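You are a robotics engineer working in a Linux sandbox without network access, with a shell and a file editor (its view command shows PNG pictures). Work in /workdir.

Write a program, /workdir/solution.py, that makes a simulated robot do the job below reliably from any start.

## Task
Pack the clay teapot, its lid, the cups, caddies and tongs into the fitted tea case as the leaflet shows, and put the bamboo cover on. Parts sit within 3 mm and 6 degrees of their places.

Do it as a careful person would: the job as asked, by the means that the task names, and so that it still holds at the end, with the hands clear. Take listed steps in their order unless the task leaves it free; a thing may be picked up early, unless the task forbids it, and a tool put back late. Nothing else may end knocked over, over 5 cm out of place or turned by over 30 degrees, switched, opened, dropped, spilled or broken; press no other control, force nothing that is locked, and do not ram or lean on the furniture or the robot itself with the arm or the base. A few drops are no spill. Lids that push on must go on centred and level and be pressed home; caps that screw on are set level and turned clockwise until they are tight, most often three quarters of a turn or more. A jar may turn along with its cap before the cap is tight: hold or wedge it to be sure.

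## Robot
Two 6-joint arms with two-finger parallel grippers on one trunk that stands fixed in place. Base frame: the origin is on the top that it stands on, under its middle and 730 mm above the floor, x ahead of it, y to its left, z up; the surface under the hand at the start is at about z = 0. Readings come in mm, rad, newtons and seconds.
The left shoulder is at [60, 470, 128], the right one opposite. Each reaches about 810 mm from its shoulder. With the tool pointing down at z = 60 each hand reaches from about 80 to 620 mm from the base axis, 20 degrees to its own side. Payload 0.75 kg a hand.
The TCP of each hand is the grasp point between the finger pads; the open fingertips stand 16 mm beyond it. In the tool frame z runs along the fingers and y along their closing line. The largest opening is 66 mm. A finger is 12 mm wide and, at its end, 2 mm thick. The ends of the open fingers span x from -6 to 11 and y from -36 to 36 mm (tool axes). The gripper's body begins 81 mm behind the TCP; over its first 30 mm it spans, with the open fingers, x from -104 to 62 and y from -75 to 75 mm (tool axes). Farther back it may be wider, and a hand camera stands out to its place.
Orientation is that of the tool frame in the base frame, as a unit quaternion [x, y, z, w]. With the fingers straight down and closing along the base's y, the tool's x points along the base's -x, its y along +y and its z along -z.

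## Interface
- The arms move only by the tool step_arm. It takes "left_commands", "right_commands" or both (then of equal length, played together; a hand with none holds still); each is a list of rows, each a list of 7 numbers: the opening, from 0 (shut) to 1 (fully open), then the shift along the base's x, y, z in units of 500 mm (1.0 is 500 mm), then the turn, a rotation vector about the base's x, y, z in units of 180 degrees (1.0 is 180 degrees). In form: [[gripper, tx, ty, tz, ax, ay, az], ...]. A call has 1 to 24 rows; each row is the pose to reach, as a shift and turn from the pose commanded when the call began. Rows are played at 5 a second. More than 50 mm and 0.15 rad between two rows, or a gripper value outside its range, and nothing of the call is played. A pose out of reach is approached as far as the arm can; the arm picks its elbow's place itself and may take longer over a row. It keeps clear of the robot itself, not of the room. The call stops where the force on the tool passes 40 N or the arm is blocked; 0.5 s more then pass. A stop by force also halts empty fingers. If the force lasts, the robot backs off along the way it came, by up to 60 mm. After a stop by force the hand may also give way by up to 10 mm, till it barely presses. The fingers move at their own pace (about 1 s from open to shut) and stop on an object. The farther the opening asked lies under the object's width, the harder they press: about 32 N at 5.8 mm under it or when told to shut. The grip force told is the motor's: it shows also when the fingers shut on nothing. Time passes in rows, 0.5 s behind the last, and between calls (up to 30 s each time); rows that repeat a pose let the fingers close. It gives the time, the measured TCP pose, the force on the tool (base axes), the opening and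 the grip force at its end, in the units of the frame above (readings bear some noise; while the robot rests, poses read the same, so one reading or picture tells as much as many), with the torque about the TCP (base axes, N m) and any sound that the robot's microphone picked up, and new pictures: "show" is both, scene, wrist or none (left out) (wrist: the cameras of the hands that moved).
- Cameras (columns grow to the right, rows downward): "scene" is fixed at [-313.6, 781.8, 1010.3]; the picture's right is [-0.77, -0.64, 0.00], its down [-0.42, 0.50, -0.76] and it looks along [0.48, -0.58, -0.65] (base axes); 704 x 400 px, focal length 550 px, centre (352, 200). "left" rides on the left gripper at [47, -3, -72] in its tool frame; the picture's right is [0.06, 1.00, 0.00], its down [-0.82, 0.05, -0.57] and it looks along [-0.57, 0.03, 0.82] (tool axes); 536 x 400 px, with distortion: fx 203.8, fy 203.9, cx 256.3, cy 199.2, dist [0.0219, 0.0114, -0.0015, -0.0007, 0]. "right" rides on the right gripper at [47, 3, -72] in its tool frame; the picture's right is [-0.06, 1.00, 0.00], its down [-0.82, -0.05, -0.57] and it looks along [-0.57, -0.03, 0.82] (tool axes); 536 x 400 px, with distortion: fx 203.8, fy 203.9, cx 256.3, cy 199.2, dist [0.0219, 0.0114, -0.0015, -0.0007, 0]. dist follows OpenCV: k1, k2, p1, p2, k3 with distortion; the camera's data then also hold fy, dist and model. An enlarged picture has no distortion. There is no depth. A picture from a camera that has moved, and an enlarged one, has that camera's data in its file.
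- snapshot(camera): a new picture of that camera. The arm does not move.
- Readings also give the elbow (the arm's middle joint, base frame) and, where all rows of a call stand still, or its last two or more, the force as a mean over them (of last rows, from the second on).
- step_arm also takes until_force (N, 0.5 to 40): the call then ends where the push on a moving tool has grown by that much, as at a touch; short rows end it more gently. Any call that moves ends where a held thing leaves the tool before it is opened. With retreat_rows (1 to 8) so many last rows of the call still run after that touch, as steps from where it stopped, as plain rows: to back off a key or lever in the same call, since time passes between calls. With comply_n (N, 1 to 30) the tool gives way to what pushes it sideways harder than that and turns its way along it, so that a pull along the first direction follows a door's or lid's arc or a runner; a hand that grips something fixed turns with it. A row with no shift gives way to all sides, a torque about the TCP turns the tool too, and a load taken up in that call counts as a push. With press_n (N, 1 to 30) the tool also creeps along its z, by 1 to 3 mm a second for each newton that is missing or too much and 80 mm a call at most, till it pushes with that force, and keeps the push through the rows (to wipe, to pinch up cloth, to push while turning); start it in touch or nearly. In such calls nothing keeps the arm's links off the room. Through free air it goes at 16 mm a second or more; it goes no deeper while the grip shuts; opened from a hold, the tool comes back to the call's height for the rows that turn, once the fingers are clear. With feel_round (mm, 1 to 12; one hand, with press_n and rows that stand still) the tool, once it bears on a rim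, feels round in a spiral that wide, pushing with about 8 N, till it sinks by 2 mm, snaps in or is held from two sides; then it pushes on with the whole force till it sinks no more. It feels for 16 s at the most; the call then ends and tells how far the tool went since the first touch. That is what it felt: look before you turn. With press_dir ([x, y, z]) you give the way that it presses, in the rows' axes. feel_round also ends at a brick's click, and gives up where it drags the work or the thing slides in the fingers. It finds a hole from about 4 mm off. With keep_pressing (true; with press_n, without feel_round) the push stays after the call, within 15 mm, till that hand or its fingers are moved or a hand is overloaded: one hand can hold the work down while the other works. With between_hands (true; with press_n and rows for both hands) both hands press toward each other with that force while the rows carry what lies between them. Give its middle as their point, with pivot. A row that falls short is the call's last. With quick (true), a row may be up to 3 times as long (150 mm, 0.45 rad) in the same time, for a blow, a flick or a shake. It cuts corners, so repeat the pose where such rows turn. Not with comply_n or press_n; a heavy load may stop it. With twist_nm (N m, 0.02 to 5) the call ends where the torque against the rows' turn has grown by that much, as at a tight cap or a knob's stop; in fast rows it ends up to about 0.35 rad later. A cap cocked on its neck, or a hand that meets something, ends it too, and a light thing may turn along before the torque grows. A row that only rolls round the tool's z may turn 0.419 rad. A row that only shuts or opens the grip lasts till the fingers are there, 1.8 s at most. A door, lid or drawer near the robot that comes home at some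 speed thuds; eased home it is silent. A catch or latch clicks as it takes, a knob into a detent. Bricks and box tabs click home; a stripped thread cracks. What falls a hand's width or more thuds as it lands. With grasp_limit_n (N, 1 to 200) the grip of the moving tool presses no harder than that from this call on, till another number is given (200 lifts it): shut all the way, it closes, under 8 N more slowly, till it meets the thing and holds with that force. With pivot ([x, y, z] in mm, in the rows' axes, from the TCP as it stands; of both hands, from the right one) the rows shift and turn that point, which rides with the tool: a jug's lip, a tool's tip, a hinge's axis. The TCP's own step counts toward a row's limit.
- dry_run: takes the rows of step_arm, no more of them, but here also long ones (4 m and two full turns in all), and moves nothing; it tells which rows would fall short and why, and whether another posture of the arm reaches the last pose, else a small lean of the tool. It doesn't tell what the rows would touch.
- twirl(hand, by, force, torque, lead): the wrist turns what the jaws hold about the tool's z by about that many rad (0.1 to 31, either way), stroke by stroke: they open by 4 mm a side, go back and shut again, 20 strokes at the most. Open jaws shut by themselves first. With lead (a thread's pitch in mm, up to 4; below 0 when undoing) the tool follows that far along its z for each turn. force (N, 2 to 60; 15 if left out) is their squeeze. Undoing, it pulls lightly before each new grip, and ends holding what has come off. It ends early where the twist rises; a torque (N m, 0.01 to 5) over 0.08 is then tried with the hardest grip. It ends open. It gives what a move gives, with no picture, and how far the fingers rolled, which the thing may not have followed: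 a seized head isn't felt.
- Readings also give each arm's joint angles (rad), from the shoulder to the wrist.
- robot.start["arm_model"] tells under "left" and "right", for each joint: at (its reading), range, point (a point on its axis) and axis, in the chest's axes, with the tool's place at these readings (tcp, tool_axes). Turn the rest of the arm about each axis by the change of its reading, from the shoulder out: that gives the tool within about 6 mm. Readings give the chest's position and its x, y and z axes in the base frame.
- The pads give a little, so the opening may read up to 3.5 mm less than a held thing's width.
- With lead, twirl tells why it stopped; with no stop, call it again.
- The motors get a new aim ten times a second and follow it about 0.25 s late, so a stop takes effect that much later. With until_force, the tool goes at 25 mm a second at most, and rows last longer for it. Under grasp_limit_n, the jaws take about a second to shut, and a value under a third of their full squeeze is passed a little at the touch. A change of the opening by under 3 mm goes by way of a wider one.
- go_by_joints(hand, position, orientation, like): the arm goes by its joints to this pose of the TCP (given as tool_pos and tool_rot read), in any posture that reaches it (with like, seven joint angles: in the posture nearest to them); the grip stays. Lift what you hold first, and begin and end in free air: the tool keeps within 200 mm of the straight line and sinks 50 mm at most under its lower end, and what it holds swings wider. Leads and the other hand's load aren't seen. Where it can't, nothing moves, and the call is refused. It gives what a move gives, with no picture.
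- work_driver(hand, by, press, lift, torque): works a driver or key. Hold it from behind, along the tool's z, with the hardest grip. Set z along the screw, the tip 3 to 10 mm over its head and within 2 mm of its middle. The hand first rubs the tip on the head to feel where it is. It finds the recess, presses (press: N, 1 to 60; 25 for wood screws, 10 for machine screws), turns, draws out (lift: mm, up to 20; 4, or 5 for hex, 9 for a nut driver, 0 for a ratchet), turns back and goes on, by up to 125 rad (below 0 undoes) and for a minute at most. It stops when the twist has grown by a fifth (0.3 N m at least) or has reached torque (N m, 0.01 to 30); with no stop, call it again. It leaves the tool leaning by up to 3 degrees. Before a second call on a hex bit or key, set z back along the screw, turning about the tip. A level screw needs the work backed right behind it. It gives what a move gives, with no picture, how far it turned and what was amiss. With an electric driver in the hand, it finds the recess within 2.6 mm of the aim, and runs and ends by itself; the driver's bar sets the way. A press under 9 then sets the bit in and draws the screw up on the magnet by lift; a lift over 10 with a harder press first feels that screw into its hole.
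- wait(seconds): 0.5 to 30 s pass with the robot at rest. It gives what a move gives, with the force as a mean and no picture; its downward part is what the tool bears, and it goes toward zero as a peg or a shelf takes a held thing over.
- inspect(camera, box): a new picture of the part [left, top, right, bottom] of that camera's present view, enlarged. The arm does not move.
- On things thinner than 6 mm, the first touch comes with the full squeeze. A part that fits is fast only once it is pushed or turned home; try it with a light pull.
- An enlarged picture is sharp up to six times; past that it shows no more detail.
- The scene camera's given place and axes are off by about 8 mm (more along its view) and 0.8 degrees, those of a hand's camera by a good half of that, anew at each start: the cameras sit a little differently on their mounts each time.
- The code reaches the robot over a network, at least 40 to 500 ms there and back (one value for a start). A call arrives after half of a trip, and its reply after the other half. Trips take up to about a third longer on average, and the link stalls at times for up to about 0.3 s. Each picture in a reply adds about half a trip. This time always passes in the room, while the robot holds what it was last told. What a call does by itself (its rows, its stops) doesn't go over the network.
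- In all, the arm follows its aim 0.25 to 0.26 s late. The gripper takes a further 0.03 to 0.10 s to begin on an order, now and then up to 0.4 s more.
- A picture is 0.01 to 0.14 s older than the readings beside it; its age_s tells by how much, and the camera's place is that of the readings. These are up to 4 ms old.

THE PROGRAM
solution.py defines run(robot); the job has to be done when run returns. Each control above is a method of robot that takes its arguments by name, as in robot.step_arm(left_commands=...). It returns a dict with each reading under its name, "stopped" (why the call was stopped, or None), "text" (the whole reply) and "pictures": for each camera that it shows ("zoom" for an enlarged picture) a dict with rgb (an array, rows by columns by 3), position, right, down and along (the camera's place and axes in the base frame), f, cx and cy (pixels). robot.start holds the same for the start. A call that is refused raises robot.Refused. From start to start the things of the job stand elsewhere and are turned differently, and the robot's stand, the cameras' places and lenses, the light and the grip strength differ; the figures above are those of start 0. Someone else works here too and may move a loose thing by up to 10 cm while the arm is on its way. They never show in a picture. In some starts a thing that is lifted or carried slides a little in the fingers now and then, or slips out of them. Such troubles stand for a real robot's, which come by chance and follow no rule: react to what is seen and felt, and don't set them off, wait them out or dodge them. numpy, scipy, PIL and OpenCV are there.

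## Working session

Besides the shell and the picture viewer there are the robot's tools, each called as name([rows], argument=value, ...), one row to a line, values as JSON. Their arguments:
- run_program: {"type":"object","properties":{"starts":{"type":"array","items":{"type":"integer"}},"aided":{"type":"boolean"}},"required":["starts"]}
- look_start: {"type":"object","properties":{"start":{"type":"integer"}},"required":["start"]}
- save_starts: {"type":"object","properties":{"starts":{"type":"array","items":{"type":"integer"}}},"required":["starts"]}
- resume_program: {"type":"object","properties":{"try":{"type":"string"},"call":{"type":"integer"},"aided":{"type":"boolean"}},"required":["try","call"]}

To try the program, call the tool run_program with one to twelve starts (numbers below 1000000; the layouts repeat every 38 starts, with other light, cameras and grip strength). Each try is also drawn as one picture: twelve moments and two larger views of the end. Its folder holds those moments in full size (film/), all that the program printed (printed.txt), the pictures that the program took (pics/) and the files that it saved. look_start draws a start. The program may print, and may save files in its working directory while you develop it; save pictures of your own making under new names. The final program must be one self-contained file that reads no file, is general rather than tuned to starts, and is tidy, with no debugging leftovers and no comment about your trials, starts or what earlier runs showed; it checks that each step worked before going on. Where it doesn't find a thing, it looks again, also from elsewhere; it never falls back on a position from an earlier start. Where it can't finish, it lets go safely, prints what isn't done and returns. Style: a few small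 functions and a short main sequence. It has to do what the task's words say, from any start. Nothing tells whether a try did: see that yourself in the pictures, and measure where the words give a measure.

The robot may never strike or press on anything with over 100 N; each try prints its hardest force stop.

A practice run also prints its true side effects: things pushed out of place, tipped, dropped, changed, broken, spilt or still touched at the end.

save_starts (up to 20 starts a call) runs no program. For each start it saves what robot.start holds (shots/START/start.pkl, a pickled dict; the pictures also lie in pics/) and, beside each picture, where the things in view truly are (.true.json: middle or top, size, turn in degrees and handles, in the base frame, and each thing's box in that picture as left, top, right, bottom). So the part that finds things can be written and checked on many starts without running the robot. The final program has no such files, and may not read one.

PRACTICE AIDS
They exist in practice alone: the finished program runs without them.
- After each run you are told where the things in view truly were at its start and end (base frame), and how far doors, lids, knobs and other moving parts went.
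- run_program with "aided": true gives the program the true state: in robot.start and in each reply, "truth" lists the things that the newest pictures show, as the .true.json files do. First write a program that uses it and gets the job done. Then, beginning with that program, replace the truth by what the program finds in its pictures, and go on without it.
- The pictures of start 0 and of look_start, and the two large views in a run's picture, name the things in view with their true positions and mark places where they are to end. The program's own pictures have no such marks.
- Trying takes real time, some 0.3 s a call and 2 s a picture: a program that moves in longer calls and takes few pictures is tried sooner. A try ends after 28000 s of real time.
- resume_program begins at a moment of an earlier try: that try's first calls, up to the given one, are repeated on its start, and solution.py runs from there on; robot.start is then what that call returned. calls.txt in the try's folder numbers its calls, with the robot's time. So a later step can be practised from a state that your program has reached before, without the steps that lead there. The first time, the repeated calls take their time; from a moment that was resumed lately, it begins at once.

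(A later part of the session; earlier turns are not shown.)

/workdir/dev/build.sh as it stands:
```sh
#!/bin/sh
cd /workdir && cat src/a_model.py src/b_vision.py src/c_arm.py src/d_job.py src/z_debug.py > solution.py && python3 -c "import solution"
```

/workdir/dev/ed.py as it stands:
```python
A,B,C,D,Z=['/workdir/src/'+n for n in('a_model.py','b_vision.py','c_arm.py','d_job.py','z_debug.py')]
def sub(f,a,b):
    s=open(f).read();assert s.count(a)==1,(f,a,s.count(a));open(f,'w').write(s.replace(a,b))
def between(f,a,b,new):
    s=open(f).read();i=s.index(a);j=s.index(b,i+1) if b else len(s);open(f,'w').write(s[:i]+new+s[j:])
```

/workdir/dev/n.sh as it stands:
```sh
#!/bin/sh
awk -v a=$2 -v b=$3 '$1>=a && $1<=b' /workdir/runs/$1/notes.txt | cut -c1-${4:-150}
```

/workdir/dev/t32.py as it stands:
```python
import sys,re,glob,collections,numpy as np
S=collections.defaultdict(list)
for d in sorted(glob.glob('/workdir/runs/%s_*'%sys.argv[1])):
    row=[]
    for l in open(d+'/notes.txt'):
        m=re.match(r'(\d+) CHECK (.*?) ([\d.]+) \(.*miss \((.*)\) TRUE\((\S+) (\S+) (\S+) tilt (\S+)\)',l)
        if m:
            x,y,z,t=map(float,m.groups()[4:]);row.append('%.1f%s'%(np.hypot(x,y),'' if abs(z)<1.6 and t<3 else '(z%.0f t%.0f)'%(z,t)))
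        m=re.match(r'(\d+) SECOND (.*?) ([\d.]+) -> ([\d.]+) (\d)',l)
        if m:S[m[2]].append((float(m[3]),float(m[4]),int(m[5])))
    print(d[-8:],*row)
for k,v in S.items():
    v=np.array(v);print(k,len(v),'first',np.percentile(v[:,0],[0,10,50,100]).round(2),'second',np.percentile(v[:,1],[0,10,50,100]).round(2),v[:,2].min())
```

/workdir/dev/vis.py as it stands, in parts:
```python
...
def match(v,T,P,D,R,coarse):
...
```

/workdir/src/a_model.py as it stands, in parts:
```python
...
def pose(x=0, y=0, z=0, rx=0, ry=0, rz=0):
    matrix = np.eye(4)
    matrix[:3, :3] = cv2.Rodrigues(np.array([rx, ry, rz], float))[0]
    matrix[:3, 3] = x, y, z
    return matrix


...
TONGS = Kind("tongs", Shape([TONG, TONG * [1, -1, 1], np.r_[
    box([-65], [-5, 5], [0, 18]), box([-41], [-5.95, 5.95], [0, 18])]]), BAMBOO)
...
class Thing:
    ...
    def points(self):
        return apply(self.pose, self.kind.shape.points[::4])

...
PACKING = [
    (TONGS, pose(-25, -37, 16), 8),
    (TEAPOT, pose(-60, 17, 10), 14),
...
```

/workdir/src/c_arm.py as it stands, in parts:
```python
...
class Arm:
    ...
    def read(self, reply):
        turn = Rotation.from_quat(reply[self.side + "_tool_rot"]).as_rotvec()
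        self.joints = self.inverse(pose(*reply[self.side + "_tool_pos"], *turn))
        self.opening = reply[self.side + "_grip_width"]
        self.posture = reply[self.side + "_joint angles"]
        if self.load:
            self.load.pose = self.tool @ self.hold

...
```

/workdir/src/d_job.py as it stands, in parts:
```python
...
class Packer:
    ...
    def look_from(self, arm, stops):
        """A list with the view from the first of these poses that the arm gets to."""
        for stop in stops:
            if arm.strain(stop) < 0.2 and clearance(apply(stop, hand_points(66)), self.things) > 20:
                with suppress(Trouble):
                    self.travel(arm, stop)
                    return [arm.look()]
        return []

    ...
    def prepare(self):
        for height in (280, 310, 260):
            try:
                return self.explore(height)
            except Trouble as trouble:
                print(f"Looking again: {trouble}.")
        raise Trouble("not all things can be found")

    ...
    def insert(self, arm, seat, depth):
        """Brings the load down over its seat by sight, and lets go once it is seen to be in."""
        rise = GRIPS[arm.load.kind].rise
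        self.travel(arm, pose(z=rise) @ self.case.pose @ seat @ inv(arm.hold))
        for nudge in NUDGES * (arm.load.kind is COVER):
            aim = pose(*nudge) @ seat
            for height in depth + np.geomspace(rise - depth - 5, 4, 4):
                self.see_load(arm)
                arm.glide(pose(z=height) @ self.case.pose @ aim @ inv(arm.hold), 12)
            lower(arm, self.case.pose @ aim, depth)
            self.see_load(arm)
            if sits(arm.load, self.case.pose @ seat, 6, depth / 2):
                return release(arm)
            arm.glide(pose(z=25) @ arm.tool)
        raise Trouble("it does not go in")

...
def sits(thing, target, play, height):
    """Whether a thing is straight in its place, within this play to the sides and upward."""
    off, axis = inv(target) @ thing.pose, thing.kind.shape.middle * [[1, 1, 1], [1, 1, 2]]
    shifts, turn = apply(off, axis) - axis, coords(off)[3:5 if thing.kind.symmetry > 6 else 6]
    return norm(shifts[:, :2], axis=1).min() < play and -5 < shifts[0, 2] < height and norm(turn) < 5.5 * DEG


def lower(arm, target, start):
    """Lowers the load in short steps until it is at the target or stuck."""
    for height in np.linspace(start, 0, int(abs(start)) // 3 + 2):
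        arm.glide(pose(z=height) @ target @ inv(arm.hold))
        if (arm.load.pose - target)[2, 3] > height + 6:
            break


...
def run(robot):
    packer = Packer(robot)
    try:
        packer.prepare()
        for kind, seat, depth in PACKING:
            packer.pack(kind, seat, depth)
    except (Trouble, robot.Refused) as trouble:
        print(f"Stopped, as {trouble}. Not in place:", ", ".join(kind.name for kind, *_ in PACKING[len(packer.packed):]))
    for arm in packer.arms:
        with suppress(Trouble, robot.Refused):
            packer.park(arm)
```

```bash
cd /workdir/dev && grep -n "PLAN\|TROUBLE\|CHECK" ../runs/015_start111/notes.txt | head -20 | cut -c1-200; cat t41.py; python3 t41.py 013 014 015 | cut -c1-260 | head -60
```

```text
18:88 PLAN tongs left lean -10.00 [-0.96  0.7   1.21  0.07  1.08 -0.36] [-1.24  0.7   1.13  0.06  1.47 -2.83]
47:119 CHECK tongs 0.74 (0.6 0.1 1.1 | -1.3 -1.6 0.2) miss (0.6 0.1 1.1 | -1.3 -1.6 0.2) TRUE(2.0 0.0 4.0 tilt 4)
48:120 PLAN teapot left lean -10.00 [-0.8   0.04  2.15 -0.17  1.05  2.2 ] [-1.03  0.37  1.63 -0.11  0.99  0.59]
79:152 CHECK teapot 0.78 (-0.8 0.6 0.5 | 0.1 0.2 0.2) miss (-0.8 0.6 0.5 | 0.1 0.2 0.2) TRUE(-1.0 0.0 0.0 tilt 0)
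80:153 PLAN lid left lean -10.00 [-1.49  0.28  1.9   0.21  0.96 -1.6 ] [-1.13  0.38  1.5   0.17  1.19 -1.19]
109:182 CHECK lid 0.82 (2.0 -0.4 -1.0 | -0.0 1.2 -0.0) miss (2.0 -0.4 -1.0 | -0.0 1.2 -0.0) TRUE(1.0 0.0 0.0 tilt 0)
110:183 PLAN cup right lean -10.00 [ 1.39  0.33  1.76  0.2   1.   -1.3 ] [ 1.04  0.55  1.36  0.18  1.2  -1.39]
141:217 CHECK cup 0.95 (0.4 -0.7 -0.2 | 0.3 0.2 -0.5) miss (0.4 -0.7 -0.2 | 0.3 0.2 -0.5) TRUE(0.3 -1.0 0.0 tilt 0)
142:218 PLAN cup right lean -10.00 [ 0.8   0.02  2.21  0.04  0.74 -0.18] [ 1.11  0.45  1.49 -0.01  1.03  0.06]
173:249 CHECK cup 0.89 (0.3 0.4 -0.6 | -0.1 0.3 0.1) miss (0.3 0.4 -0.6 | -0.1 0.3 0.1) TRUE(0.0 0.0 0.0 tilt 0)
174:250 PLAN cup right lean -10.00 [ 0.37 -0.05  2.29  0.19  0.79 -1.  ] [ 1.09  0.44  1.47  0.05  1.07 -0.24]
178:255 TROUBLE no cup in the expected place ['pack', 'bring', 'take', 'see']
import sys,re,glob,collections,numpy as np
np.set_printoptions(precision=1,suppress=True,linewidth=200)
S=collections.defaultdict(list)
pat=re.compile(r'(\d+) +(see|CHECK) (.*?) ([\d.]+) \(.*miss \((.*)\) TRUE\((\S+) (\S+) (\S+) tilt (\S+)\)')
for d in sorted(sum([glob.glob('/workdir/runs/%s_*'%a) for a in sys.argv[1:]],[])):
    h=[]
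    for l in open(d+'/notes.txt'):
        m=pat.match(l)
        if not m:continue
        h.append(np.r_[np.array(m[5].replace('|','').split(),float),np.array(m.groups()[5:],float)])
        if m[2]=='CHECK':S[m[3]].append((d[-12:],m[1],h[-3],h[-2],h[-1]))
for k,v in S.items():
    good=[x for x in v if abs(x[4][8])<1.6 and x[4][9]%180<3]
    print(k,len(v),len(good))
    for j,n in((3,'pre'),(4,'chk')):
        a=np.array([x[j] for x in good]);r={'tongs':65,'cover':132,'teapot':29,'lid':24,'cup':27}.get(k,20)
        t=np.hypot(a[:,3]*(.15 if k=='tongs' else .47 if k=='cover' else 1),a[:,4]);top=a[:,2]+r*np.radians(t)
        print('  ',n,'z',np.percentile(a[:,2],[0,50,95,100]),'tilt',np.percentile(t,[50,95,100]),'top',np.percentile(top,[50,95,100]),'meas',a[:,:2].mean(0),'true',a[:,6:8].mean(0),'sd',a[:,:2].std(0))
    for x in v:
        if not any(x is g for g in good):print('   BAD',x[0],x[1],x[3][:6],x[4])
tongs 26 24
   pre z [0.1 1.  3.4 3.6] tilt [0.3 0.7 0.9] top [1.2 3.6 4.5] meas [-0.2  0. ] true [0.  0.1] sd [0.7 0.6]
   chk z [-1.4 -0.   1.   1.2] tilt [0.2 1.2 1.6] top [0.2 2.1 2.2] meas [-0.   0.1] true [0.1 0.3] sd [0.6 0.7]
   BAD 014_start109 119 [ 1.   0.1  3.5  0.3 -2.8 -1. ] [  2.7  -1.3 -12.4  -2.8  -7.5  -0.6   0.6  -0.4   4.    9. ]
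   BAD 015_start111 119 [ 1.6  0.4  2.8 -0.1 -3.   0.2] [ 0.6  0.1  1.1 -1.3 -1.6  0.2  2.   0.   4.   4. ]
teapot 26 26
   pre z [-0.6  0.1  1.1  1.7] tilt [0.4 0.8 1.7] top [0.5 1.4 2. ] meas [-0.1  0.1] true [-0.9  0.1] sd [0.6 0.6]
   chk z [-0.7  0.2  1.5  2.2] tilt [0.6 1.2 1.7] top [0.5 1.9 3. ] meas [-0.4  0.2] true [-1.  0.] sd [0.8 0.5]
lid 25 24
   pre z [-0.8  0.9  2.1  2.8] tilt [0.4 3.6 3.7] top [1.  3.5 3.6] meas [ 0.2 -0.2] true [0.1 0. ] sd [0.8 0.8]
   chk z [-2.5 -1.   1.7  2.5] tilt [1.  1.6 1.7] top [-0.5  2.2  3. ] meas [ 0.7 -0.4] true [0.2 0.2] sd [1.1 1.4]
   BAD 014_start102 269 [-0.9  0.3 -0.3 -0.3 -0.1 -0.4] [  4.7   7.4 -20.2   5.2  -5.2   0.2  -1.8   0.1 -53.    0. ]
cup 98 95
   pre z [-1.8  0.   1.3  2.6] tilt [0.3 0.9 1.4] top [0.1 1.4 3. ] meas [0.1 0.1] true [-0.1 -0.1] sd [0.6 0.6]
   chk z [-2.  -0.6  0.1  1.3] tilt [0.5 1.8 2.5] top [-0.4  0.5  2.4] meas [-0.   0.4] true [-0.2 -0. ] sd [0.7 0.8]
   BAD 014_start109 565 [ 0.9 -0.8  0.7 -0.2 -0.1 -0.1] [  0.2   0.3 -12.7  -0.6  -0.2   0.2  -0.3   0.8 -12.    0. ]
   BAD 014_start109 611 [-0.2  3.2  1.2  2.8 -0.3 -1.1] [  0.2   1.1 -11.9   0.5  -0.6   1.9  -0.1   1.6 -12.    0. ]
   BAD 014_start109 887 [ 0.5 -0.4  0.2  0.7 -0.5  0.1] [  1.5   1.2 -12.8  -0.2  -0.5   0.1   0.8   1.1 -12.    0. ]
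square caddy 21 21
   pre z [-0.6  0.1  1.1  1.7] tilt [0.2 0.6 1. ] top [0.2 1.1 1.8] meas [0.2 0.1] true [-0.4  0. ] sd [0.4 0.4]
   chk z [-1.4 -0.6 -0.3 -0.3] tilt [0.2 0.4 0.8] top [-0.6 -0.3 -0.2] meas [-0.2  0.1] true [-0.5  0.3] sd [0.3 0.4]
six-sided caddy 22 22
   pre z [-0.4  0.6  1.6  2.5] tilt [0.6 1.4 1.7] top [0.9 1.8 3. ] meas [-0.3 -0.1] true [-0.1  0. ] sd [0.8 0.7]
   chk z [-1.3  0.2  0.8  1. ] tilt [0.6 0.9 0.9] top [0.4 1.1 1.3] meas [-0.5 -0.2] true [-0.1 -0.3] sd [0.6 0.6]
cover 21 21
   pre z [-0.5  0.4  1.9  2.6] tilt [0.3 0.6 0.8] top [1.  3.  4.4] meas [ 0.2 -0.1] true [-0.3 -0.2] sd [0.7 0.6]
   chk z [-1.4 -0.1  0.7  0.9] tilt [0.1 0.3 0.4] top [0.1 0.9 1.2] meas [-0.3 -0.1] true [-0.3 -0.2] sd [0.9 0.5]
```

```bash
cd /workdir/dev && ./n.sh 015_start111 88 119 190; echo; ./n.sh 014_start109 88 119 190
```

```text
88 PLAN tongs left lean -10.00 [-0.96  0.7   1.21  0.07  1.08 -0.36] [-1.24  0.7   1.13  0.06  1.47 -2.83]
92  see tongs 0.70 (-0.0 -0.2 -0.0 | -0.1 0.1 0.1)
93   glide take 65.29 (0.8 0.2 1.6 | -0.3 0.6 0.3) [1.4, -2.1, 4.7]
94  see tongs 0.60 (-0.7 -0.1 -0.2 | 0.2 0.1 -0.1)
95   glide take 35.51 (1.5 0.5 0.8 | 0.3 0.1 0.1) [1.5, -2.4, 4.2]
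96  see tongs 0.73 (0.1 0.1 -0.4 | 0.2 0.1 -0.1)
97   glide take 25.26 (-0.4 0.1 0.9 | 0.2 0.1 -0.2) [-8.5, 11.5, 1.3]
98   shut 16.00
99   glide take 64.69 (2.2 0.2 7.2 | -0.1 0.6 0.1) [-0.5, 0.4, -7.1]
103  see tongs 0.85 (0.3 -0.3 -0.3 | -0.2 0.1 -0.2) miss (1.3 -0.4 51.3 | -0.1 0.0 0.1) TRUE(3.0 -1.0 52.0 tilt 0)
103  see case 0.93 (-1.1 0.0 -0.0 | 0.1 -0.2 0.1)
104   glide insert 88.12 (0.4 0.1 3.4 | 0.2 -0.4 0.1) [6.2, -19.7, 0.7]
105  see tongs 0.83 (0.1 -0.0 0.2 | 0.1 -0.0 -0.0) miss (-0.2 0.0 41.8 | 0.3 0.3 -0.2) TRUE(1.0 0.0 43.0 tilt 1)
105  see case 0.92 (-0.0 -0.3 -0.5 | -0.0 -0.1 -0.1)
106   glide insert 68.15 (0.7 -0.6 0.3 | 0.1 -0.0 -0.0) [0.8, -2.3, 4.0]
107  see tongs 0.77 (-0.1 -0.0 0.1 | -0.0 -0.1 0.0) miss (0.6 0.6 25.3 | 0.1 -0.1 0.0) TRUE(1.0 0.0 26.0 tilt 0)
107  see case 0.90 (0.5 0.3 -0.6 | -0.0 -0.3 0.1)
108   glide insert 58.81 (-0.6 -0.1 0.6 | 0.2 0.0 -0.0) [-0.2, -2.9, 4.8]
109  see tongs 0.75 (0.0 0.0 -0.0 | 0.0 -0.1 -0.0) miss (-0.6 0.2 15.9 | 0.2 -0.1 -0.0) TRUE(-0.0 0.0 17.0 tilt 0)
109  see case 0.89 (-0.2 -0.1 -0.6 | -0.0 -0.2 -0.1)
110   glide insert 54.33 (1.2 -0.2 -0.6 | -0.2 0.2 -0.0) [-4.0, 12.9, 0.9]
111   glide lower 50.33 (0.3 -0.7 0.2 | -0.0 0.4 -0.1) [1.6, -2.2, 5.9]
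112   glide lower 47.66 (-0.1 -0.6 -1.6 | -0.0 0.2 -0.1) [-3.4, 10.2, 1.6]
113   glide lower 45.00 (0.4 -0.6 -1.5 | 0.3 0.0 -0.0) [4.5, -8.9, 9.9]
114   glide lower 42.33 (0.1 -0.5 -2.2 | 0.2 0.3 -0.1) [3.4, -8.2, 10.6]
115  see tongs 0.85 (1.0 -0.2 0.7 | -0.4 -2.7 0.1) miss (1.6 0.4 2.8 | -0.1 -3.0 0.2) TRUE(2.0 0.0 4.0 tilt 4)
115  see case 0.91 (-0.0 -0.1 -0.8 | -0.1 -0.2 0.0)
117   glide release 105.74 (0.5 1.7 2.4 | -0.4 -0.3 0.0) [-6.2, 18.7, -3.2]
119  see case 0.91 (-0.2 -0.0 -1.1 | -0.2 -0.3 -0.0)
119 CHECK tongs 0.74 (0.6 0.1 1.1 | -1.3 -1.6 0.2) miss (0.6 0.1 1.1 | -1.3 -1.6 0.2) TRUE(2.0 0.0 4.0 tilt 4)

88 PLAN tongs left lean -10.00 [-0.82  0.62  1.33 -0.16  1.09  1.05] [-1.14  0.4   1.66  0.08  1.24 -2.72]
92  see tongs 0.66 (-0.6 1.0 -0.1 | -0.0 -0.0 -0.0)
93   glide take 66.13 (1.0 -0.6 3.2 | 0.2 -0.1 -0.3) [3.6, -2.6, 5.1]
94  see tongs 0.76 (-0.6 -0.6 0.3 | 0.5 0.1 -0.0)
95   glide take 36.85 (1.1 -1.7 1.2 | 0.0 0.3 0.0) [0.2, 1.4, 4.0]
96  see tongs 0.73 (-0.1 0.7 -0.8 | -0.1 0.0 -0.1)
97   glide take 26.23 (0.8 -1.3 2.2 | 0.4 0.4 0.0) [-3.8, 5.1, 3.3]
98   shut 16.10
99   glide take 62.90 (2.5 0.5 8.1 | 0.5 0.8 -0.4) [-2.1, 1.9, -7.7]
103  see tongs 0.69 (0.4 0.8 -0.2 | 0.1 0.0 1.1) miss (1.6 1.9 54.3 | 0.2 -0.6 0.9) TRUE(1.6 1.6 54.0 tilt 0)
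103  see case 0.88 (0.3 -0.1 0.8 | 0.1 -0.3 -0.0)
104   glide insert 86.00 (0.6 -0.3 -0.7 | -0.1 0.1 -0.2) [1.7, -2.9, 5.7]
105  see tongs 0.75 (-0.0 -0.0 -0.2 | -0.2 0.3 0.0) miss (0.9 0.2 45.4 | -0.2 0.2 0.3) TRUE(0.6 0.6 47.0 tilt 0)
105  see case 0.89 (-0.1 0.2 -0.1 | 0.1 -0.2 0.0)
106   glide insert 66.01 (0.7 0.7 -0.5 | 0.1 0.3 -0.2) [1.2, -1.6, 5.3]
107  see tongs 0.71 (-0.0 0.0 0.2 | 0.1 -0.3 -0.1) miss (1.0 -0.6 26.1 | 0.2 -0.5 0.1) TRUE(0.6 -0.4 26.0 tilt 1)
107  see case 0.88 (0.1 0.1 0.4 | -0.0 -0.2 0.0)
108   glide insert 57.04 (0.6 -0.9 -0.5 | 0.1 0.4 -0.0) [0.9, -3.2, 6.1]
109  see tongs 0.70 (0.0 -0.0 0.0 | -0.0 -0.0 -0.0) miss (0.9 0.9 16.7 | 0.1 -0.4 -0.0) TRUE(0.6 1.6 18.0 tilt 0)
109  see case 0.87 (0.0 -0.2 -0.1 | -0.1 -0.3 -0.1)
110   glide insert 52.21 (0.3 -0.5 1.0 | 0.0 -0.2 -0.1) [0.3, 1.1, 3.9]
111   glide lower 48.21 (1.3 0.5 -0.2 | -0.1 0.1 -0.1) [1.7, -2.9, 5.4]
112   glide lower 45.54 (0.1 0.3 0.2 | -0.1 0.1 0.0) [1.9, -3.1, 5.8]
113   glide lower 42.87 (-0.5 0.6 -1.5 | -0.1 0.2 0.0) [-0.9, -2.6, 10.0]
114   glide lower 40.21 (-0.3 0.3 -2.5 | 0.0 0.3 0.0) [-0.2, -1.7, 10.5]
115  see tongs 0.78 (0.8 0.4 1.1 | 0.3 -2.5 -0.9) miss (1.0 0.1 3.5 | 0.3 -2.8 -1.0) TRUE(0.6 0.6 4.0 tilt 4)
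115  see case 0.87 (0.1 -0.1 0.2 | -0.1 -0.3 -0.0)
117   glide release 106.10 (1.4 1.2 3.4 | -0.4 -0.3 0.0) [-1.0, 1.7, -7.5]
119  see case 0.85 (-0.3 -0.1 -0.2 | -0.1 -0.2 -0.0)
119 CHECK tongs 0.79 (2.7 -1.3 -12.4 | -2.8 -7.5 -0.6) miss (2.7 -1.3 -12.4 | -2.8 -7.5 -0.6) TRUE(0.6 -0.4 4.0 tilt 9)
119 TROUBLE it does not sit right ['lenient_pack', 'pack', 'bring', 'check']
```

```bash
cd /workdir/dev && cat > t42.py <<'E'
import sys,re,glob,numpy as np
for d in sorted(sum([glob.glob('/workdir/runs/%s_*'%a) for a in sys.argv[1:]],[])):
    L=open(d+'/notes.txt').read().split('\n')
    out=[]
    for l in L:
        m=re.match(r'(\d+) +(see|CHECK) tongs [\d.]+ \((.*?)\) miss \((\S+) (\S+) (\S+) \| (\S+) (\S+) (\S+)\) TRUE\((\S+) (\S+) (\S+)',l)
        if m: out.append('%s/%s'%(m[4],m[10]) if m[2]=='see' else 'z%s'%m[12]); last=m
        if m and m[2]=='see' and float(m[6])<8: out.append('['+m[3]+']')
        if m and m[2]=='CHECK':break
    print(d[-12:],*out)
E
python3 t42.py 011 012 013 014 015
```

```text
Traceback (most recent call last):
  File "/workdir/dev/t42.py", line 3, in <module>
    L=open(d+'/notes.txt').read().split('\n')
      ~~~~^^^^^^^^^^^^^^^^
FileNotFoundError: [Errno 2] No such file or directory: '/workdir/runs/011_start1/notes.txt'
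```

```bash
cd /workdir/dev && python3 t42.py 010 012 013 014 015 2>&1 | cut -c1-170
```

```text
s/010_start0 0.5/0.6 0.5/0.7 0.3/0.6 z0.0
/010_start10 0.5/-0.0 0.4/-0.0 -1.1/-1.0 z0.0
/010_start15 2.8/4.0 2.1/3.0 0.9/2.0 z0.0
/010_start20 -2.2/-1.6 -0.7/0.3 -0.4/-0.7 z0.0
s/010_start4 2.2/3.6 -0.3/-0.4 0.2/0.7 z0.0
s/010_start5 0.4/0.0 -1.3/-1.0 -0.3/-1.0 z0.0
s/010_start7 -0.5/0.3 1.2/1.4 0.7/0.4 z0.0
s/010_start8 -1.2/-0.5 -0.4/-0.3 -0.4/-0.2 z0.0
/012_start42 0.4/2.0 0.7/-0.2 -0.1/0.7 1.4/0.7 z0.0
/012_start45 -0.7/-0.8 -0.7/-0.5 -1.0/-0.7 0.3/0.3 z0.0
/012_start49 -2.7/-2.1 -1.9/-1.8 0.2/1.2 0.6/1.1 0.2/0.1 0.4/-0.0 1.3/2.1 -2.1/-1.1 -1.7/-1.1 -1.2/-0.7 0.7/2.4 -0.2/0.2 z0.0
/012_start50
/012_start51 0.2/-1.0 -0.2/0.0 -0.7/-1.0 0.0/0.0 z0.0
/012_start53 1.0/2.0 0.5/2.0 0.6/2.0 0.4/2.0 z0.0
/012_start55
/012_start61 -0.7/1.9 0.5/1.9 0.7/1.8 0.2/2.0 -3.2/-2.1 0.8/2.7 -0.1/1.8 1.0/1.9 z0.0
/012_start64 1.3/2.4 1.8/2.3 1.4/2.4 1.6/2.3 z0.0
/012_start65 -1.8/-0.4 0.0/-0.3 0.1/-0.0 -1.3/-1.9 z0.0
/012_start70 0.4/-0.4 1.5/1.6 0.3/-0.4 0.3/0.5 z0.0
/012_start72 0.3/0.9 0.6/2.0 -0.6/-0.1 -0.3/-0.1 z0.0
013_start100 -0.4/0.8 2.4/2.9 1.5/0.9 0.0/0.9 -1.2/-1.1 [-0.1 0.1 -0.0 | 0.1 0.0 -0.2] z0.0
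/013_start15 2.4/3.0 -0.9/0.0 1.1/2.0 1.6/3.0 -0.9/0.0 [-0.0 -0.0 0.0 | -0.1 -0.0 0.0] z0.0
/013_start45 0.5/0.4 -0.2/-0.6 -0.0/-0.6 0.7/1.4 0.7/0.4 [-0.2 -0.0 -0.0 | -0.1 0.1 0.0] z0.0
/013_start50 2.7/1.6 0.1/-0.3 0.6/-0.3 0.0/-0.3 0.3/-0.3 [0.1 0.0 0.1 | 0.1 -0.2 -0.2] z0.0
/013_start55 2.7/2.6 0.2/0.6 0.5/0.6 -0.5/-0.4 -0.0/-0.4 [-0.2 -0.0 0.0 | -0.1 -0.2 0.0] z0.0
s/013_start7 -1.4/-1.6 -0.0/-0.6 -1.0/-0.7 -0.7/-0.7 -0.6/-0.7 [-0.3 0.0 0.1 | 0.1 0.1 0.0] z0.0
/013_start70 2.7/2.7 0.0/0.8 -0.6/-0.4 -0.2/0.6 -0.6/-0.2 [0.0 0.0 -0.0 | 0.0 0.1 0.0] z0.0
/013_start87 0.7/1.3 1.2/2.1 -0.2/1.1 1.0/2.1 -0.1/1.1 [-0.1 0.0 -0.1 | 0.1 0.0 0.0] z0.0
/013_start90 2.3/2.4 -0.5/-0.7 0.5/0.3 1.3/1.3 -1.2/-1.8 [-0.1 -0.1 -0.0 | -0.1 0.2 0.1] z0.0
/013_start92 -1.4/-1.6 0.7/0.3 -0.1/0.4 1.0/1.4 0.6/0.4 [0.1 0.8 0.7 | 2.6 -0.5 0.0] z0.0
/013_start94 0.9/-0.6 1.1/0.3 0.7/-0.7 -0.5/-1.7 0.3/-0.7 [0.0 -0.0 -0.3 | -0.1 0.0 -0.0] z0.0
/013_start97 1.6/1.0 -0.3/0.0 0.3/1.0 0.6/1.0 -0.0/1.0 [-0.1 0.0 0.1 | -0.0 0.2 -0.1] z0.0
014_start101
014_start102 1.2/2.3 -1.3/-1.6 1.3/2.5 0.6/1.5 -0.2/0.4 [0.2 0.3 -0.5 | 0.9 -0.8 -0.1] z0.0
014_start103 -0.6/-0.3 -0.9/-1.3 -0.7/-1.3 0.0/-0.3 -1.6/-1.3 [-0.1 -0.1 -0.1 | -0.1 0.1 -0.0] z0.0
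014_start104
014_start106 -0.6/-0.7 -0.6/0.3 0.6/-0.6 0.3/0.3 -0.4/0.3 [0.2 -0.0 0.1 | 0.2 -0.8 -0.1] z0.0
014_start107
014_start109 1.6/1.6 0.9/0.6 1.0/0.6 0.9/0.6 1.0/0.6 [0.8 0.4 1.1 | 0.3 -2.5 -0.9] z4.0
014_start110 0.5/0.8 0.6/0.9 0.0/0.9 -0.1/0.9 -0.2/0.9 [-0.2 0.0 -0.0 | -0.0 0.2 -0.0] z0.0
015_start104 -0.8/-1.7 -0.3/-0.3 -1.0/-1.4 -0.8/-0.4 0.7/0.8 [-0.0 -0.1 -0.1 | -0.2 0.0 -0.1] z0.0
015_start107
015_start111 1.3/3.0 -0.2/1.0 0.6/1.0 -0.6/-0.0 1.6/2.0 [1.0 -0.2 0.7 | -0.4 -2.7 0.1] z4.0
015_start112 1.4/1.4 -0.4/-0.6 -0.1/0.4 -0.1/-0.6 1.3/0.3 [0.8 0.1 0.0 | 0.6 -0.3 -0.5] z0.0
015_start113 -1.0/-1.2 -0.3/-0.4 -0.9/-1.5 -0.2/-0.5 -1.1/-1.6 [0.0 -0.2 -0.0 | -0.1 -0.1 0.2] 0.2/-0.5 1.1/0.6 -0.7/-0.5 1.1/0.6 -0.6/-0.4 [0.2 -0.2 -0.7 | -0.1 -1.2 0.4
015_start114 0.5/0.6 0.2/0.6 -0.9/-0.4 0.8/1.6 -0.9/-0.4 [-0.0 0.1 -0.0 | 0.0 -0.0 -0.2] z0.0
015_start116 -0.2/-0.7 0.5/0.4 -0.4/-0.6 -0.7/-0.6 0.3/0.4 [0.3 0.1 -0.3 | 0.2 -0.2 -0.0] z0.0
015_start117
015_start118 3.0/3.6 0.8/1.8 -0.0/0.8 0.6/0.7 -0.0/0.7 [-0.4 0.0 0.3 | -0.0 0.3 -0.1] z0.0
015_start119
015_start120 -1.7/-2.0 -0.1/-1.0 0.4/0.0 0.4/0.0 -0.2/0.0 [-0.2 -0.0 -0.1 | -0.1 -0.2 0.0] z0.0
015_start122 0.5/1.9 -0.0/0.9 -1.3/-0.3 0.2/0.8 0.1/0.7 [-0.0 -0.0 0.1 | -0.2 -0.1 -0.0] z0.0
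```

```bash
cd /workdir/dev && python3 - <<'E'
from ed import *
sub(D,"            if sits(arm.load, self.case.pose @ seat, 6, depth / 2):\n","            if entered(arm.load, self.case.pose @ seat, depth):\n")
sub(D,'''def lower(arm, target, start):''','''def entered(thing, target, depth):
    """Whether a held thing has gone into a hollow of this depth with both its ends."""
    slant = np.ptp(thing.kind.shape.points[:, :2] @ (inv(target) @ thing.pose)[2, :2])
    return slant < depth / 2 and sits(thing, target, 6, depth / 2)


def lower(arm, target, start):''')
sub(A,"(TONGS, pose(-25, -37, 16), 8),","(TONGS, pose(-25.6, -37, 16), 8),")
sub(D,"    except (Trouble, robot.Refused) as trouble:\n","    except Trouble as trouble:\n")
sub(D,"        with suppress(Trouble, robot.Refused):\n","        with suppress(Trouble):\n")
E
./build.sh && echo ok
```

```text
ok
```

run_program(starts=[123,125,126,127,128,130,132,133,135,137,138,139], aided=true)

```text
start 123: the program ran to its end; ended at 613 s after 424 calls; force stops 0; side effects: none; picture: runs/016_start123/film.png
truly, at the start (base frame, mm): fitted tea case middle [342.0, 65.0, 12.0], turned -96.0 degrees; bamboo tongs middle [466.0, 147.0, 9.0], turned -84.0 degrees; clay teapot middle [127.0, 316.0, 30.0], turned -78.0 degrees; clay lid middle [338.0, 346.0, 13.0], turned 118.0 degrees; celadon cup middle [124.0, -23.0, 19.0], turned -96.0 degrees; celadon cup middle [256.0, -172.0, 19.0], turned 147.0 degrees; celadon cup middle [176.0, 87.0, 19.0], turned 58.0 degrees; celadon cup middle [360.0, -364.0, 19.0], turned -121.0 degrees; square caddy middle [488.0, -8.0, 31.0], turned 11.0 degrees; six-sided caddy middle [388.0, -176.0, 31.0], turned 72.0 degrees; bamboo cover middle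 [605.0, 377.0, 56.0], turned -61.0 degrees; leaflet middle [631.0, -113.0, 133.0], turned -91.0 degrees
truly, at the end (base frame, mm): fitted tea case middle [342.0, 65.0, 12.0], turned -96.0 degrees; bamboo cover middle [342.0, 65.0, 66.0], turned -96.0 degrees
424 calls 1591 s 208 cpu 0 troubles

start 125: the program ran to its end; ended at 675 s after 438 calls; force stops 0; side effects: none; picture: runs/016_start125/film.png
truly, at the start (base frame, mm): fitted tea case middle [322.0, 41.0, 12.0], turned -95.0 degrees; bamboo tongs middle [429.0, -97.0, 9.0], turned -85.0 degrees; clay teapot middle [161.0, 214.0, 30.0], turned -164.0 degrees; clay lid middle [337.0, 247.0, 13.0], turned -40.0 degrees; celadon cup middle [166.0, 63.0, 19.0], turned -99.0 degrees; celadon cup middle [444.0, -381.0, 19.0], turned 167.0 degrees; celadon cup middle [137.0, -179.0, 19.0], turned -89.0 degrees; square caddy middle [433.0, -248.0, 31.0], turned 161.0 degrees; six-sided caddy middle [347.0, -240.0, 31.0], turned -109.0 degrees; bamboo cover middle [562.0, 252.0, 56.0], turned 0.0 degrees; leaflet middle [628.0, -117.0, 133.0], turned -88.0 degrees
truly, at the end (base frame, mm): fitted tea case middle [322.0, 41.0, 12.0], turned -95.0 degrees; bamboo cover middle [322.0, 40.0, 66.0], turned -96.0 degrees
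438 calls 1656 s 209 cpu 0 troubles

start 126: the program ran to its end; ended at 737 s after 463 calls; force stops 0; side effects: none; picture: runs/016_start126/film.png
truly, at the start (base frame, mm): fitted tea case middle [318.0, -16.0, 12.0], turned -88.0 degrees; bamboo tongs middle [453.0, -7.0, 9.0], turned 49.0 degrees; clay teapot middle [176.0, 160.0, 30.0], turned 19.0 degrees; clay lid middle [303.0, 215.0, 13.0], turned -163.0 degrees; celadon cup middle [150.0, -188.0, 19.0], turned 136.0 degrees; celadon cup middle [236.0, -293.0, 19.0], turned -97.0 degrees; celadon cup middle [178.0, 28.0, 19.0], turned 25.0 degrees; celadon cup middle [370.0, -241.0, 19.0], turned -56.0 degrees; square caddy middle [165.0, -80.0, 31.0], turned 148.0 degrees; six-sided caddy middle [379.0, -329.0, 31.0], turned -168.0 degrees; bamboo cover middle [574.0, 263.0, 56.0], turned -41.0 degrees; leaflet middle [635.0, -211.0, 133.0], turned -92.0 degrees
truly, at the end (base frame, mm): fitted tea case middle [318.0, -16.0, 12.0], turned -88.0 degrees; bamboo cover middle [319.0, -17.0, 66.0], turned -88.0 degrees
463 calls 1671 s 207 cpu 0 troubles

start 127: the program ran to its end; ended at 552 s after 428 calls; force stops 0; side effects: none; picture: runs/016_start127/film.png
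truly, at the start (base frame, mm): fitted tea case middle [315.0, 50.0, 12.0], turned -90.0 degrees; bamboo tongs middle [140.0, -9.0, 9.0], turned -125.0 degrees; clay teapot middle [65.0, 287.0, 30.0], turned 170.0 degrees; clay lid middle [259.0, 260.0, 13.0], turned -112.0 degrees; celadon cup middle [173.0, 127.0, 19.0], turned 43.0 degrees; celadon cup middle [298.0, -243.0, 19.0], turned 6.0 degrees; celadon cup middle [184.0, -126.0, 19.0], turned 118.0 degrees; celadon cup middle [440.0, 45.0, 19.0], turned -105.0 degrees; square caddy middle [427.0, -205.0, 31.0], turned 125.0 degrees; six-sided caddy middle [283.0, -318.0, 31.0], turned 14.0 degrees; bamboo cover middle [565.0, 340.0, 56.0], turned -123.0 degrees; leaflet middle [624.0, -48.0, 133.0], turned -92.0 degrees
truly, at the end (base frame, mm): fitted tea case middle [315.0, 50.0, 12.0], turned -90.0 degrees; bamboo cover middle [316.0, 49.0, 66.0], turned 90.0 degrees
428 calls 1532 s 205 cpu 0 troubles

start 128: the program ran to its end; ended at 2048 s after 915 calls; force stops 0; side effects: none; picture: runs/016_start128/film.png
truly, at the start (base frame, mm): fitted tea case middle [321.0, -14.0, 12.0], turned -92.0 degrees; bamboo tongs middle [448.0, -117.0, 9.0], turned 75.0 degrees; clay teapot middle [113.0, 141.0, 30.0], turned 106.0 degrees; clay lid middle [302.0, 217.0, 13.0], turned -69.0 degrees; celadon cup middle [323.0, -366.0, 19.0], turned 90.0 degrees; celadon cup middle [189.0, -281.0, 19.0], turned -42.0 degrees; celadon cup middle [323.0, -255.0, 19.0], turned -146.0 degrees; celadon cup middle [168.0, -37.0, 19.0], turned 164.0 degrees; square caddy middle [229.0, -184.0, 31.0], turned -5.0 degrees; six-sided caddy middle [474.0, -327.0, 31.0], turned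 -54.0 degrees; bamboo cover middle [542.0, 289.0, 56.0], turned -136.0 degrees; leaflet middle [634.0, -98.0, 133.0], turned -87.0 degrees
truly, at the end (base frame, mm): fitted tea case middle [321.0, -14.0, 12.0], turned -92.0 degrees; bamboo cover middle [321.0, -15.0, 66.0], turned 88.0 degrees
Looking again: the cup cannot be found.
Looking again: the cup cannot be found.
915 calls 3474 s 1005 cpu 7 troubles

start 130: the program ran to its end; ended at 746 s after 567 calls; force stops 0; side effects: none; picture: runs/016_start130/film.png
truly, at the start (base frame, mm): fitted tea case middle [297.0, 58.0, 12.0], turned -89.0 degrees; bamboo tongs middle [428.0, 38.0, 9.0], turned -68.0 degrees; clay teapot middle [239.0, 290.0, 30.0], turned 150.0 degrees; clay lid middle [421.0, 222.0, 13.0], turned -98.0 degrees; celadon cup middle [141.0, 100.0, 19.0], turned 128.0 degrees; celadon cup middle [136.0, -230.0, 19.0], turned 144.0 degrees; celadon cup middle [347.0, -144.0, 19.0], turned -103.0 degrees; celadon cup middle [184.0, -337.0, 19.0], turned 19.0 degrees; square caddy middle [303.0, -235.0, 31.0], turned 122.0 degrees; six-sided caddy middle [560.0, -285.0, 31.0], turned -66.0 degrees; bamboo cover middle [547.0, 399.0, 56.0], turned -174.0 degrees; leaflet middle [624.0, 3.0, 133.0], turned -97.0 degrees
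truly, at the end (base frame, mm): fitted tea case middle [297.0, 58.0, 12.0], turned -89.0 degrees; bamboo cover middle [298.0, 57.0, 66.0], turned 91.0 degrees
lid: it does not sit right
cup: no cup in the expected place
cup: it does not sit right
567 calls 1818 s 265 cpu 3 troubles

start 132: the program ran to its end; ended at 860 s after 520 calls; force stops 0; side effects: none; picture: runs/016_start132/film.png
truly, at the start (base frame, mm): fitted tea case middle [328.0, -35.0, 12.0], turned -86.0 degrees; bamboo tongs middle [476.0, -158.0, 9.0], turned 65.0 degrees; clay teapot middle [175.0, 128.0, 30.0], turned 155.0 degrees; clay lid middle [344.0, 179.0, 13.0], turned -174.0 degrees; celadon cup middle [170.0, -184.0, 19.0], turned 34.0 degrees; celadon cup middle [385.0, -227.0, 19.0], turned 148.0 degrees; celadon cup middle [191.0, -82.0, 19.0], turned -31.0 degrees; celadon cup middle [255.0, -283.0, 19.0], turned 83.0 degrees; square caddy middle [449.0, -349.0, 31.0], turned 134.0 degrees; six-sided caddy middle [198.0, -366.0, 31.0], turned 109.0 degrees; bamboo cover middle [555.0, 289.0, 56.0], turned -88.0 degrees; leaflet middle [634.0, -149.0, 133.0], turned -92.0 degrees
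truly, at the end (base frame, mm): fitted tea case middle [328.0, -35.0, 12.0], turned -86.0 degrees; bamboo cover middle [328.0, -36.0, 66.0], turned -86.0 degrees
tongs: the fingers do not hold it
cup: the fingers do not hold it
520 calls 1852 s 259 cpu 2 troubles

start 133: the program ran to its end; ended at 763 s after 479 calls; force stops 0; side effects: none; picture: runs/016_start133/film.png
truly, at the start (base frame, mm): fitted tea case middle [314.0, 33.0, 12.0], turned -90.0 degrees; bamboo tongs middle [453.0, 82.0, 9.0], turned 110.0 degrees; clay teapot middle [70.0, 117.0, 30.0], turned 131.0 degrees; clay lid middle [376.0, 246.0, 13.0], turned -45.0 degrees; celadon cup middle [284.0, -233.0, 19.0], turned 105.0 degrees; celadon cup middle [176.0, 11.0, 19.0], turned -1.0 degrees; celadon cup middle [277.0, -339.0, 19.0], turned -125.0 degrees; celadon cup middle [458.0, -192.0, 19.0], turned 119.0 degrees; square caddy middle [209.0, 151.0, 31.0], turned 159.0 degrees; six-sided caddy middle [365.0, -328.0, 31.0], turned 38.0 degrees; bamboo cover middle [539.0, 351.0, 56.0], turned -113.0 degrees; leaflet middle [628.0, -65.0, 133.0], turned -88.0 degrees
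truly, at the end (base frame, mm): fitted tea case middle [314.0, 33.0, 12.0], turned -90.0 degrees; bamboo cover middle [314.0, 33.0, 66.0], turned 90.0 degrees
lid: it does not sit right
479 calls 1723 s 227 cpu 1 troubles

start 135: the program ran to its end; ended at 622 s after 427 calls; force stops 0; side effects: none; picture: runs/016_start135/film.png
truly, at the start (base frame, mm): fitted tea case middle [315.0, 50.0, 12.0], turned -90.0 degrees; bamboo tongs middle [450.0, 28.0, 9.0], turned 137.0 degrees; clay teapot middle [247.0, 291.0, 30.0], turned -10.0 degrees; clay lid middle [136.0, 200.0, 13.0], turned 142.0 degrees; celadon cup middle [100.0, -36.0, 19.0], turned 110.0 degrees; celadon cup middle [115.0, -162.0, 19.0], turned -104.0 degrees; celadon cup middle [237.0, -364.0, 19.0], turned 75.0 degrees; celadon cup middle [290.0, -213.0, 19.0], turned -24.0 degrees; square caddy middle [203.0, 39.0, 31.0], turned 145.0 degrees; six-sided caddy middle [484.0, -188.0, 31.0], turned 83.0 degrees; bamboo cover middle [566.0, 268.0, 56.0], turned -165.0 degrees; leaflet middle [633.0, -87.0, 133.0], turned -89.0 degrees
truly, at the end (base frame, mm): fitted tea case middle [315.0, 50.0, 12.0], turned -90.0 degrees; bamboo cover middle [315.0, 50.0, 66.0], turned 90.0 degrees
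427 calls 1584 s 206 cpu 0 troubles

start 137: the program ran to its end; ended at 752 s after 448 calls; force stops 0; side effects: none; picture: runs/016_start137/film.png
truly, at the start (base frame, mm): fitted tea case middle [318.0, -91.0, 12.0], turned -93.0 degrees; bamboo tongs middle [440.0, 76.0, 9.0], turned -111.0 degrees; clay teapot middle [246.0, 195.0, 30.0], turned 36.0 degrees; clay lid middle [174.0, -133.0, 13.0], turned 88.0 degrees; celadon cup middle [166.0, -42.0, 19.0], turned 159.0 degrees; celadon cup middle [368.0, -314.0, 19.0], turned -91.0 degrees; celadon cup middle [462.0, -246.0, 19.0], turned -134.0 degrees; celadon cup middle [250.0, -346.0, 19.0], turned 150.0 degrees; square caddy middle [431.0, -100.0, 31.0], turned -118.0 degrees; six-sided caddy middle [464.0, -462.0, 31.0], turned 111.0 degrees; bamboo cover middle [582.0, 171.0, 56.0], turned 86.0 degrees; leaflet middle [636.0, -201.0, 133.0], turned -93.0 degrees
truly, at the end (base frame, mm): fitted tea case middle [318.0, -91.0, 12.0], turned -93.0 degrees; bamboo cover middle [319.0, -90.0, 66.0], turned 87.0 degrees
tongs: no tongs in the expected place
448 calls 1709 s 245 cpu 1 troubles

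start 138: the program ran to its end; ended at 633 s after 478 calls; force stops 0; side effects: none; picture: runs/016_start138/film.png
truly, at the start (base frame, mm): fitted tea case middle [297.0, 38.0, 12.0], turned -93.0 degrees; bamboo tongs middle [483.0, -152.0, 9.0], turned -72.0 degrees; clay teapot middle [139.0, 158.0, 30.0], turned 35.0 degrees; clay lid middle [276.0, 307.0, 13.0], turned -160.0 degrees; celadon cup middle [124.0, 16.0, 19.0], turned -145.0 degrees; celadon cup middle [121.0, -89.0, 19.0], turned 41.0 degrees; celadon cup middle [292.0, -216.0, 19.0], turned -76.0 degrees; celadon cup middle [449.0, -310.0, 19.0], turned 63.0 degrees; square caddy middle [416.0, -169.0, 31.0], turned 80.0 degrees; six-sided caddy middle [472.0, -11.0, 31.0], turned -38.0 degrees; bamboo cover middle [474.0, 279.0, 56.0], turned -87.0 degrees; leaflet middle [638.0, -125.0, 133.0], turned -88.0 degrees
truly, at the end (base frame, mm): fitted tea case middle [297.0, 38.0, 12.0], turned -93.0 degrees; bamboo cover middle [296.0, 40.0, 66.0], turned -93.0 degrees
cup: it does not sit right
478 calls 1625 s 207 cpu 1 troubles

start 139: the program ran to its end; ended at 784 s after 506 calls; force stops 0; side effects: none; picture: runs/016_start139/film.png
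truly, at the start (base frame, mm): fitted tea case middle [285.0, -29.0, 12.0], turned -84.0 degrees; bamboo tongs middle [413.0, 16.0, 9.0], turned -113.0 degrees; clay teapot middle [214.0, 208.0, 30.0], turned 55.0 degrees; clay lid middle [310.0, 150.0, 13.0], turned -90.0 degrees; celadon cup middle [119.0, -263.0, 19.0], turned -82.0 degrees; celadon cup middle [167.0, -344.0, 19.0], turned 9.0 degrees; celadon cup middle [296.0, -290.0, 19.0], turned -178.0 degrees; celadon cup middle [74.0, -91.0, 19.0], turned -120.0 degrees; square caddy middle [97.0, -5.0, 31.0], turned -128.0 degrees; six-sided caddy middle [319.0, -403.0, 31.0], turned 167.0 degrees; bamboo cover middle [431.0, 259.0, 56.0], turned 179.0 degrees; leaflet middle [586.0, -169.0, 133.0], turned -91.0 degrees
truly, at the end (base frame, mm): fitted tea case middle [285.0, -29.0, 12.0], turned -84.0 degrees; bamboo cover middle [285.0, -30.0, 66.0], turned 96.0 degrees
tongs: no tongs in the expected place
lid: it does not sit right
506 calls 1821 s 271 cpu 2 troubles
```

```bash
cd /workdir/dev; python3 t32.py 016 | cut -c1-220; grep -h "CHECK\|TROUBLE\|SECOND" ../runs/016_start{130,133,139,138}/notes.txt | grep -B2 "does not sit" | cut -c1-170
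```

```text
start123 0.9 2.0 0.2 0.9 0.9 1.8 0.9 0.7 0.4 0.0
start125 1.0 1.1 0.7 0.7 2.0 0.6 1.4 1.3 1.1 1.0
start126 0.7 0.4 1.6 1.1 1.1 2.0 2.0 2.5 1.3 1.4
start127 0.6 1.0 0.0 1.0 1.0 0.0 1.0 1.0 0.0 1.4
start128 1.1 1.6 0.6 0.4 0.6 0.4 1.9 0.7 1.2 1.0
start130 0.4 2.8 0.3 0.7 0.8 0.8 0.9 1.7 0.9 0.6 0.6 1.4
start132 0.7 0.9 0.8 0.7 1.2 0.4 1.0 1.3 1.6 1.0
start133 1.1 2.2 2.2 2.0 1.0 1.4 1.0 1.4 1.0 0.0 0.0
start135 1.6 0.0 0.0 1.0 0.0 1.4 0.0 1.4 1.0 0.0
start137 0.6 0.9 1.3 0.9 1.1 1.1 1.1 1.3 0.5 1.4
start138 0.6 0.1 1.0 1.2 1.4 0.4 1.1 0.9 0.3 1.2 2.2
start139 0.7 1.6 1.4 0.6 1.0 1.2 0.5 1.1 0.5 1.1 1.0
square caddy 12 first [0.41 0.42 0.46 0.55] second [0.44 0.48 0.5  0.59] 3.0
cup 1 first [0.5 0.5 0.5 0.5] second [0.6 0.6 0.6 0.6] 3.0
lid 1 first [0.48 0.48 0.48 0.48] second [0.58 0.58 0.58 0.58] 3.0
150 CHECK teapot 0.72 (0.1 -0.2 0.1 | -0.1 -1.4 -0.1) miss (0.1 -0.2 0.1 | -0.1 -1.4 -0.1) TRUE(-2.7 -0.9 0.0 tilt 0)
180 CHECK lid 0.57 (-2.2 -0.6 4.3 | 0.4 -0.1 0.1) miss (-2.2 -0.6 4.3 | 0.4 -0.1 0.1) TRUE(0.0 -0.3 0.0 tilt 0)
180 TROUBLE it does not sit right ['lenient_pack', 'pack', 'bring', 'check']
--
335 CHECK cup 0.74 (0.6 1.2 -0.4 | 0.3 0.1 0.1) miss (0.6 1.2 -0.4 | 0.3 0.1 0.1) TRUE(0.6 0.7 0.0 tilt 0)
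368 CHECK cup 0.79 (-2.3 1.9 -1.4 | 1.0 0.0 -0.4) miss (-2.3 1.9 -1.4 | 1.0 0.0 -0.4) TRUE(-1.5 0.9 0.0 tilt 0)
368 TROUBLE it does not sit right ['lenient_pack', 'pack', 'bring', 'check']
--
184 CHECK lid 0.48 (-0.9 0.4 3.9 | 1.3 -1.0 -0.5) miss (-0.9 0.4 3.9 | 1.3 -1.0 -0.5) TRUE(2.0 1.0 0.0 tilt 0)
193 SECOND lid 0.48 -> 0.58 3 (1.9 0.7 -0.1 | -0.0 0.1 0.0)
193 TROUBLE it does not sit right ['lenient_pack', 'pack', 'bring', 'check']
--
176 CHECK teapot 0.69 (-0.9 0.0 0.4 | -0.1 0.5 -0.2) miss (-0.9 0.0 0.4 | -0.1 0.5 -0.2) TRUE(-1.5 0.5 0.0 tilt 0)
207 CHECK lid 0.62 (-0.7 -0.9 3.5 | 0.7 -0.2 0.4) miss (-0.7 -0.9 3.5 | 0.7 -0.2 0.4) TRUE(0.9 1.1 0.0 tilt 0)
207 TROUBLE it does not sit right ['lenient_pack', 'pack', 'bring', 'check']
--
218 CHECK cup 0.85 (1.0 -0.2 -0.9 | 0.9 -0.4 -0.2) miss (1.0 -0.2 -0.9 | 0.9 -0.4 -0.2) TRUE(0.1 -1.2 0.0 tilt 0)
250 CHECK cup 0.71 (2.7 0.4 -0.9 | 0.6 -0.6 -0.6) miss (2.7 0.4 -0.9 | 0.6 -0.6 -0.6) TRUE(1.3 -0.4 0.0 tilt 0)
250 TROUBLE it does not sit right ['lenient_pack', 'pack', 'bring', 'check']
```

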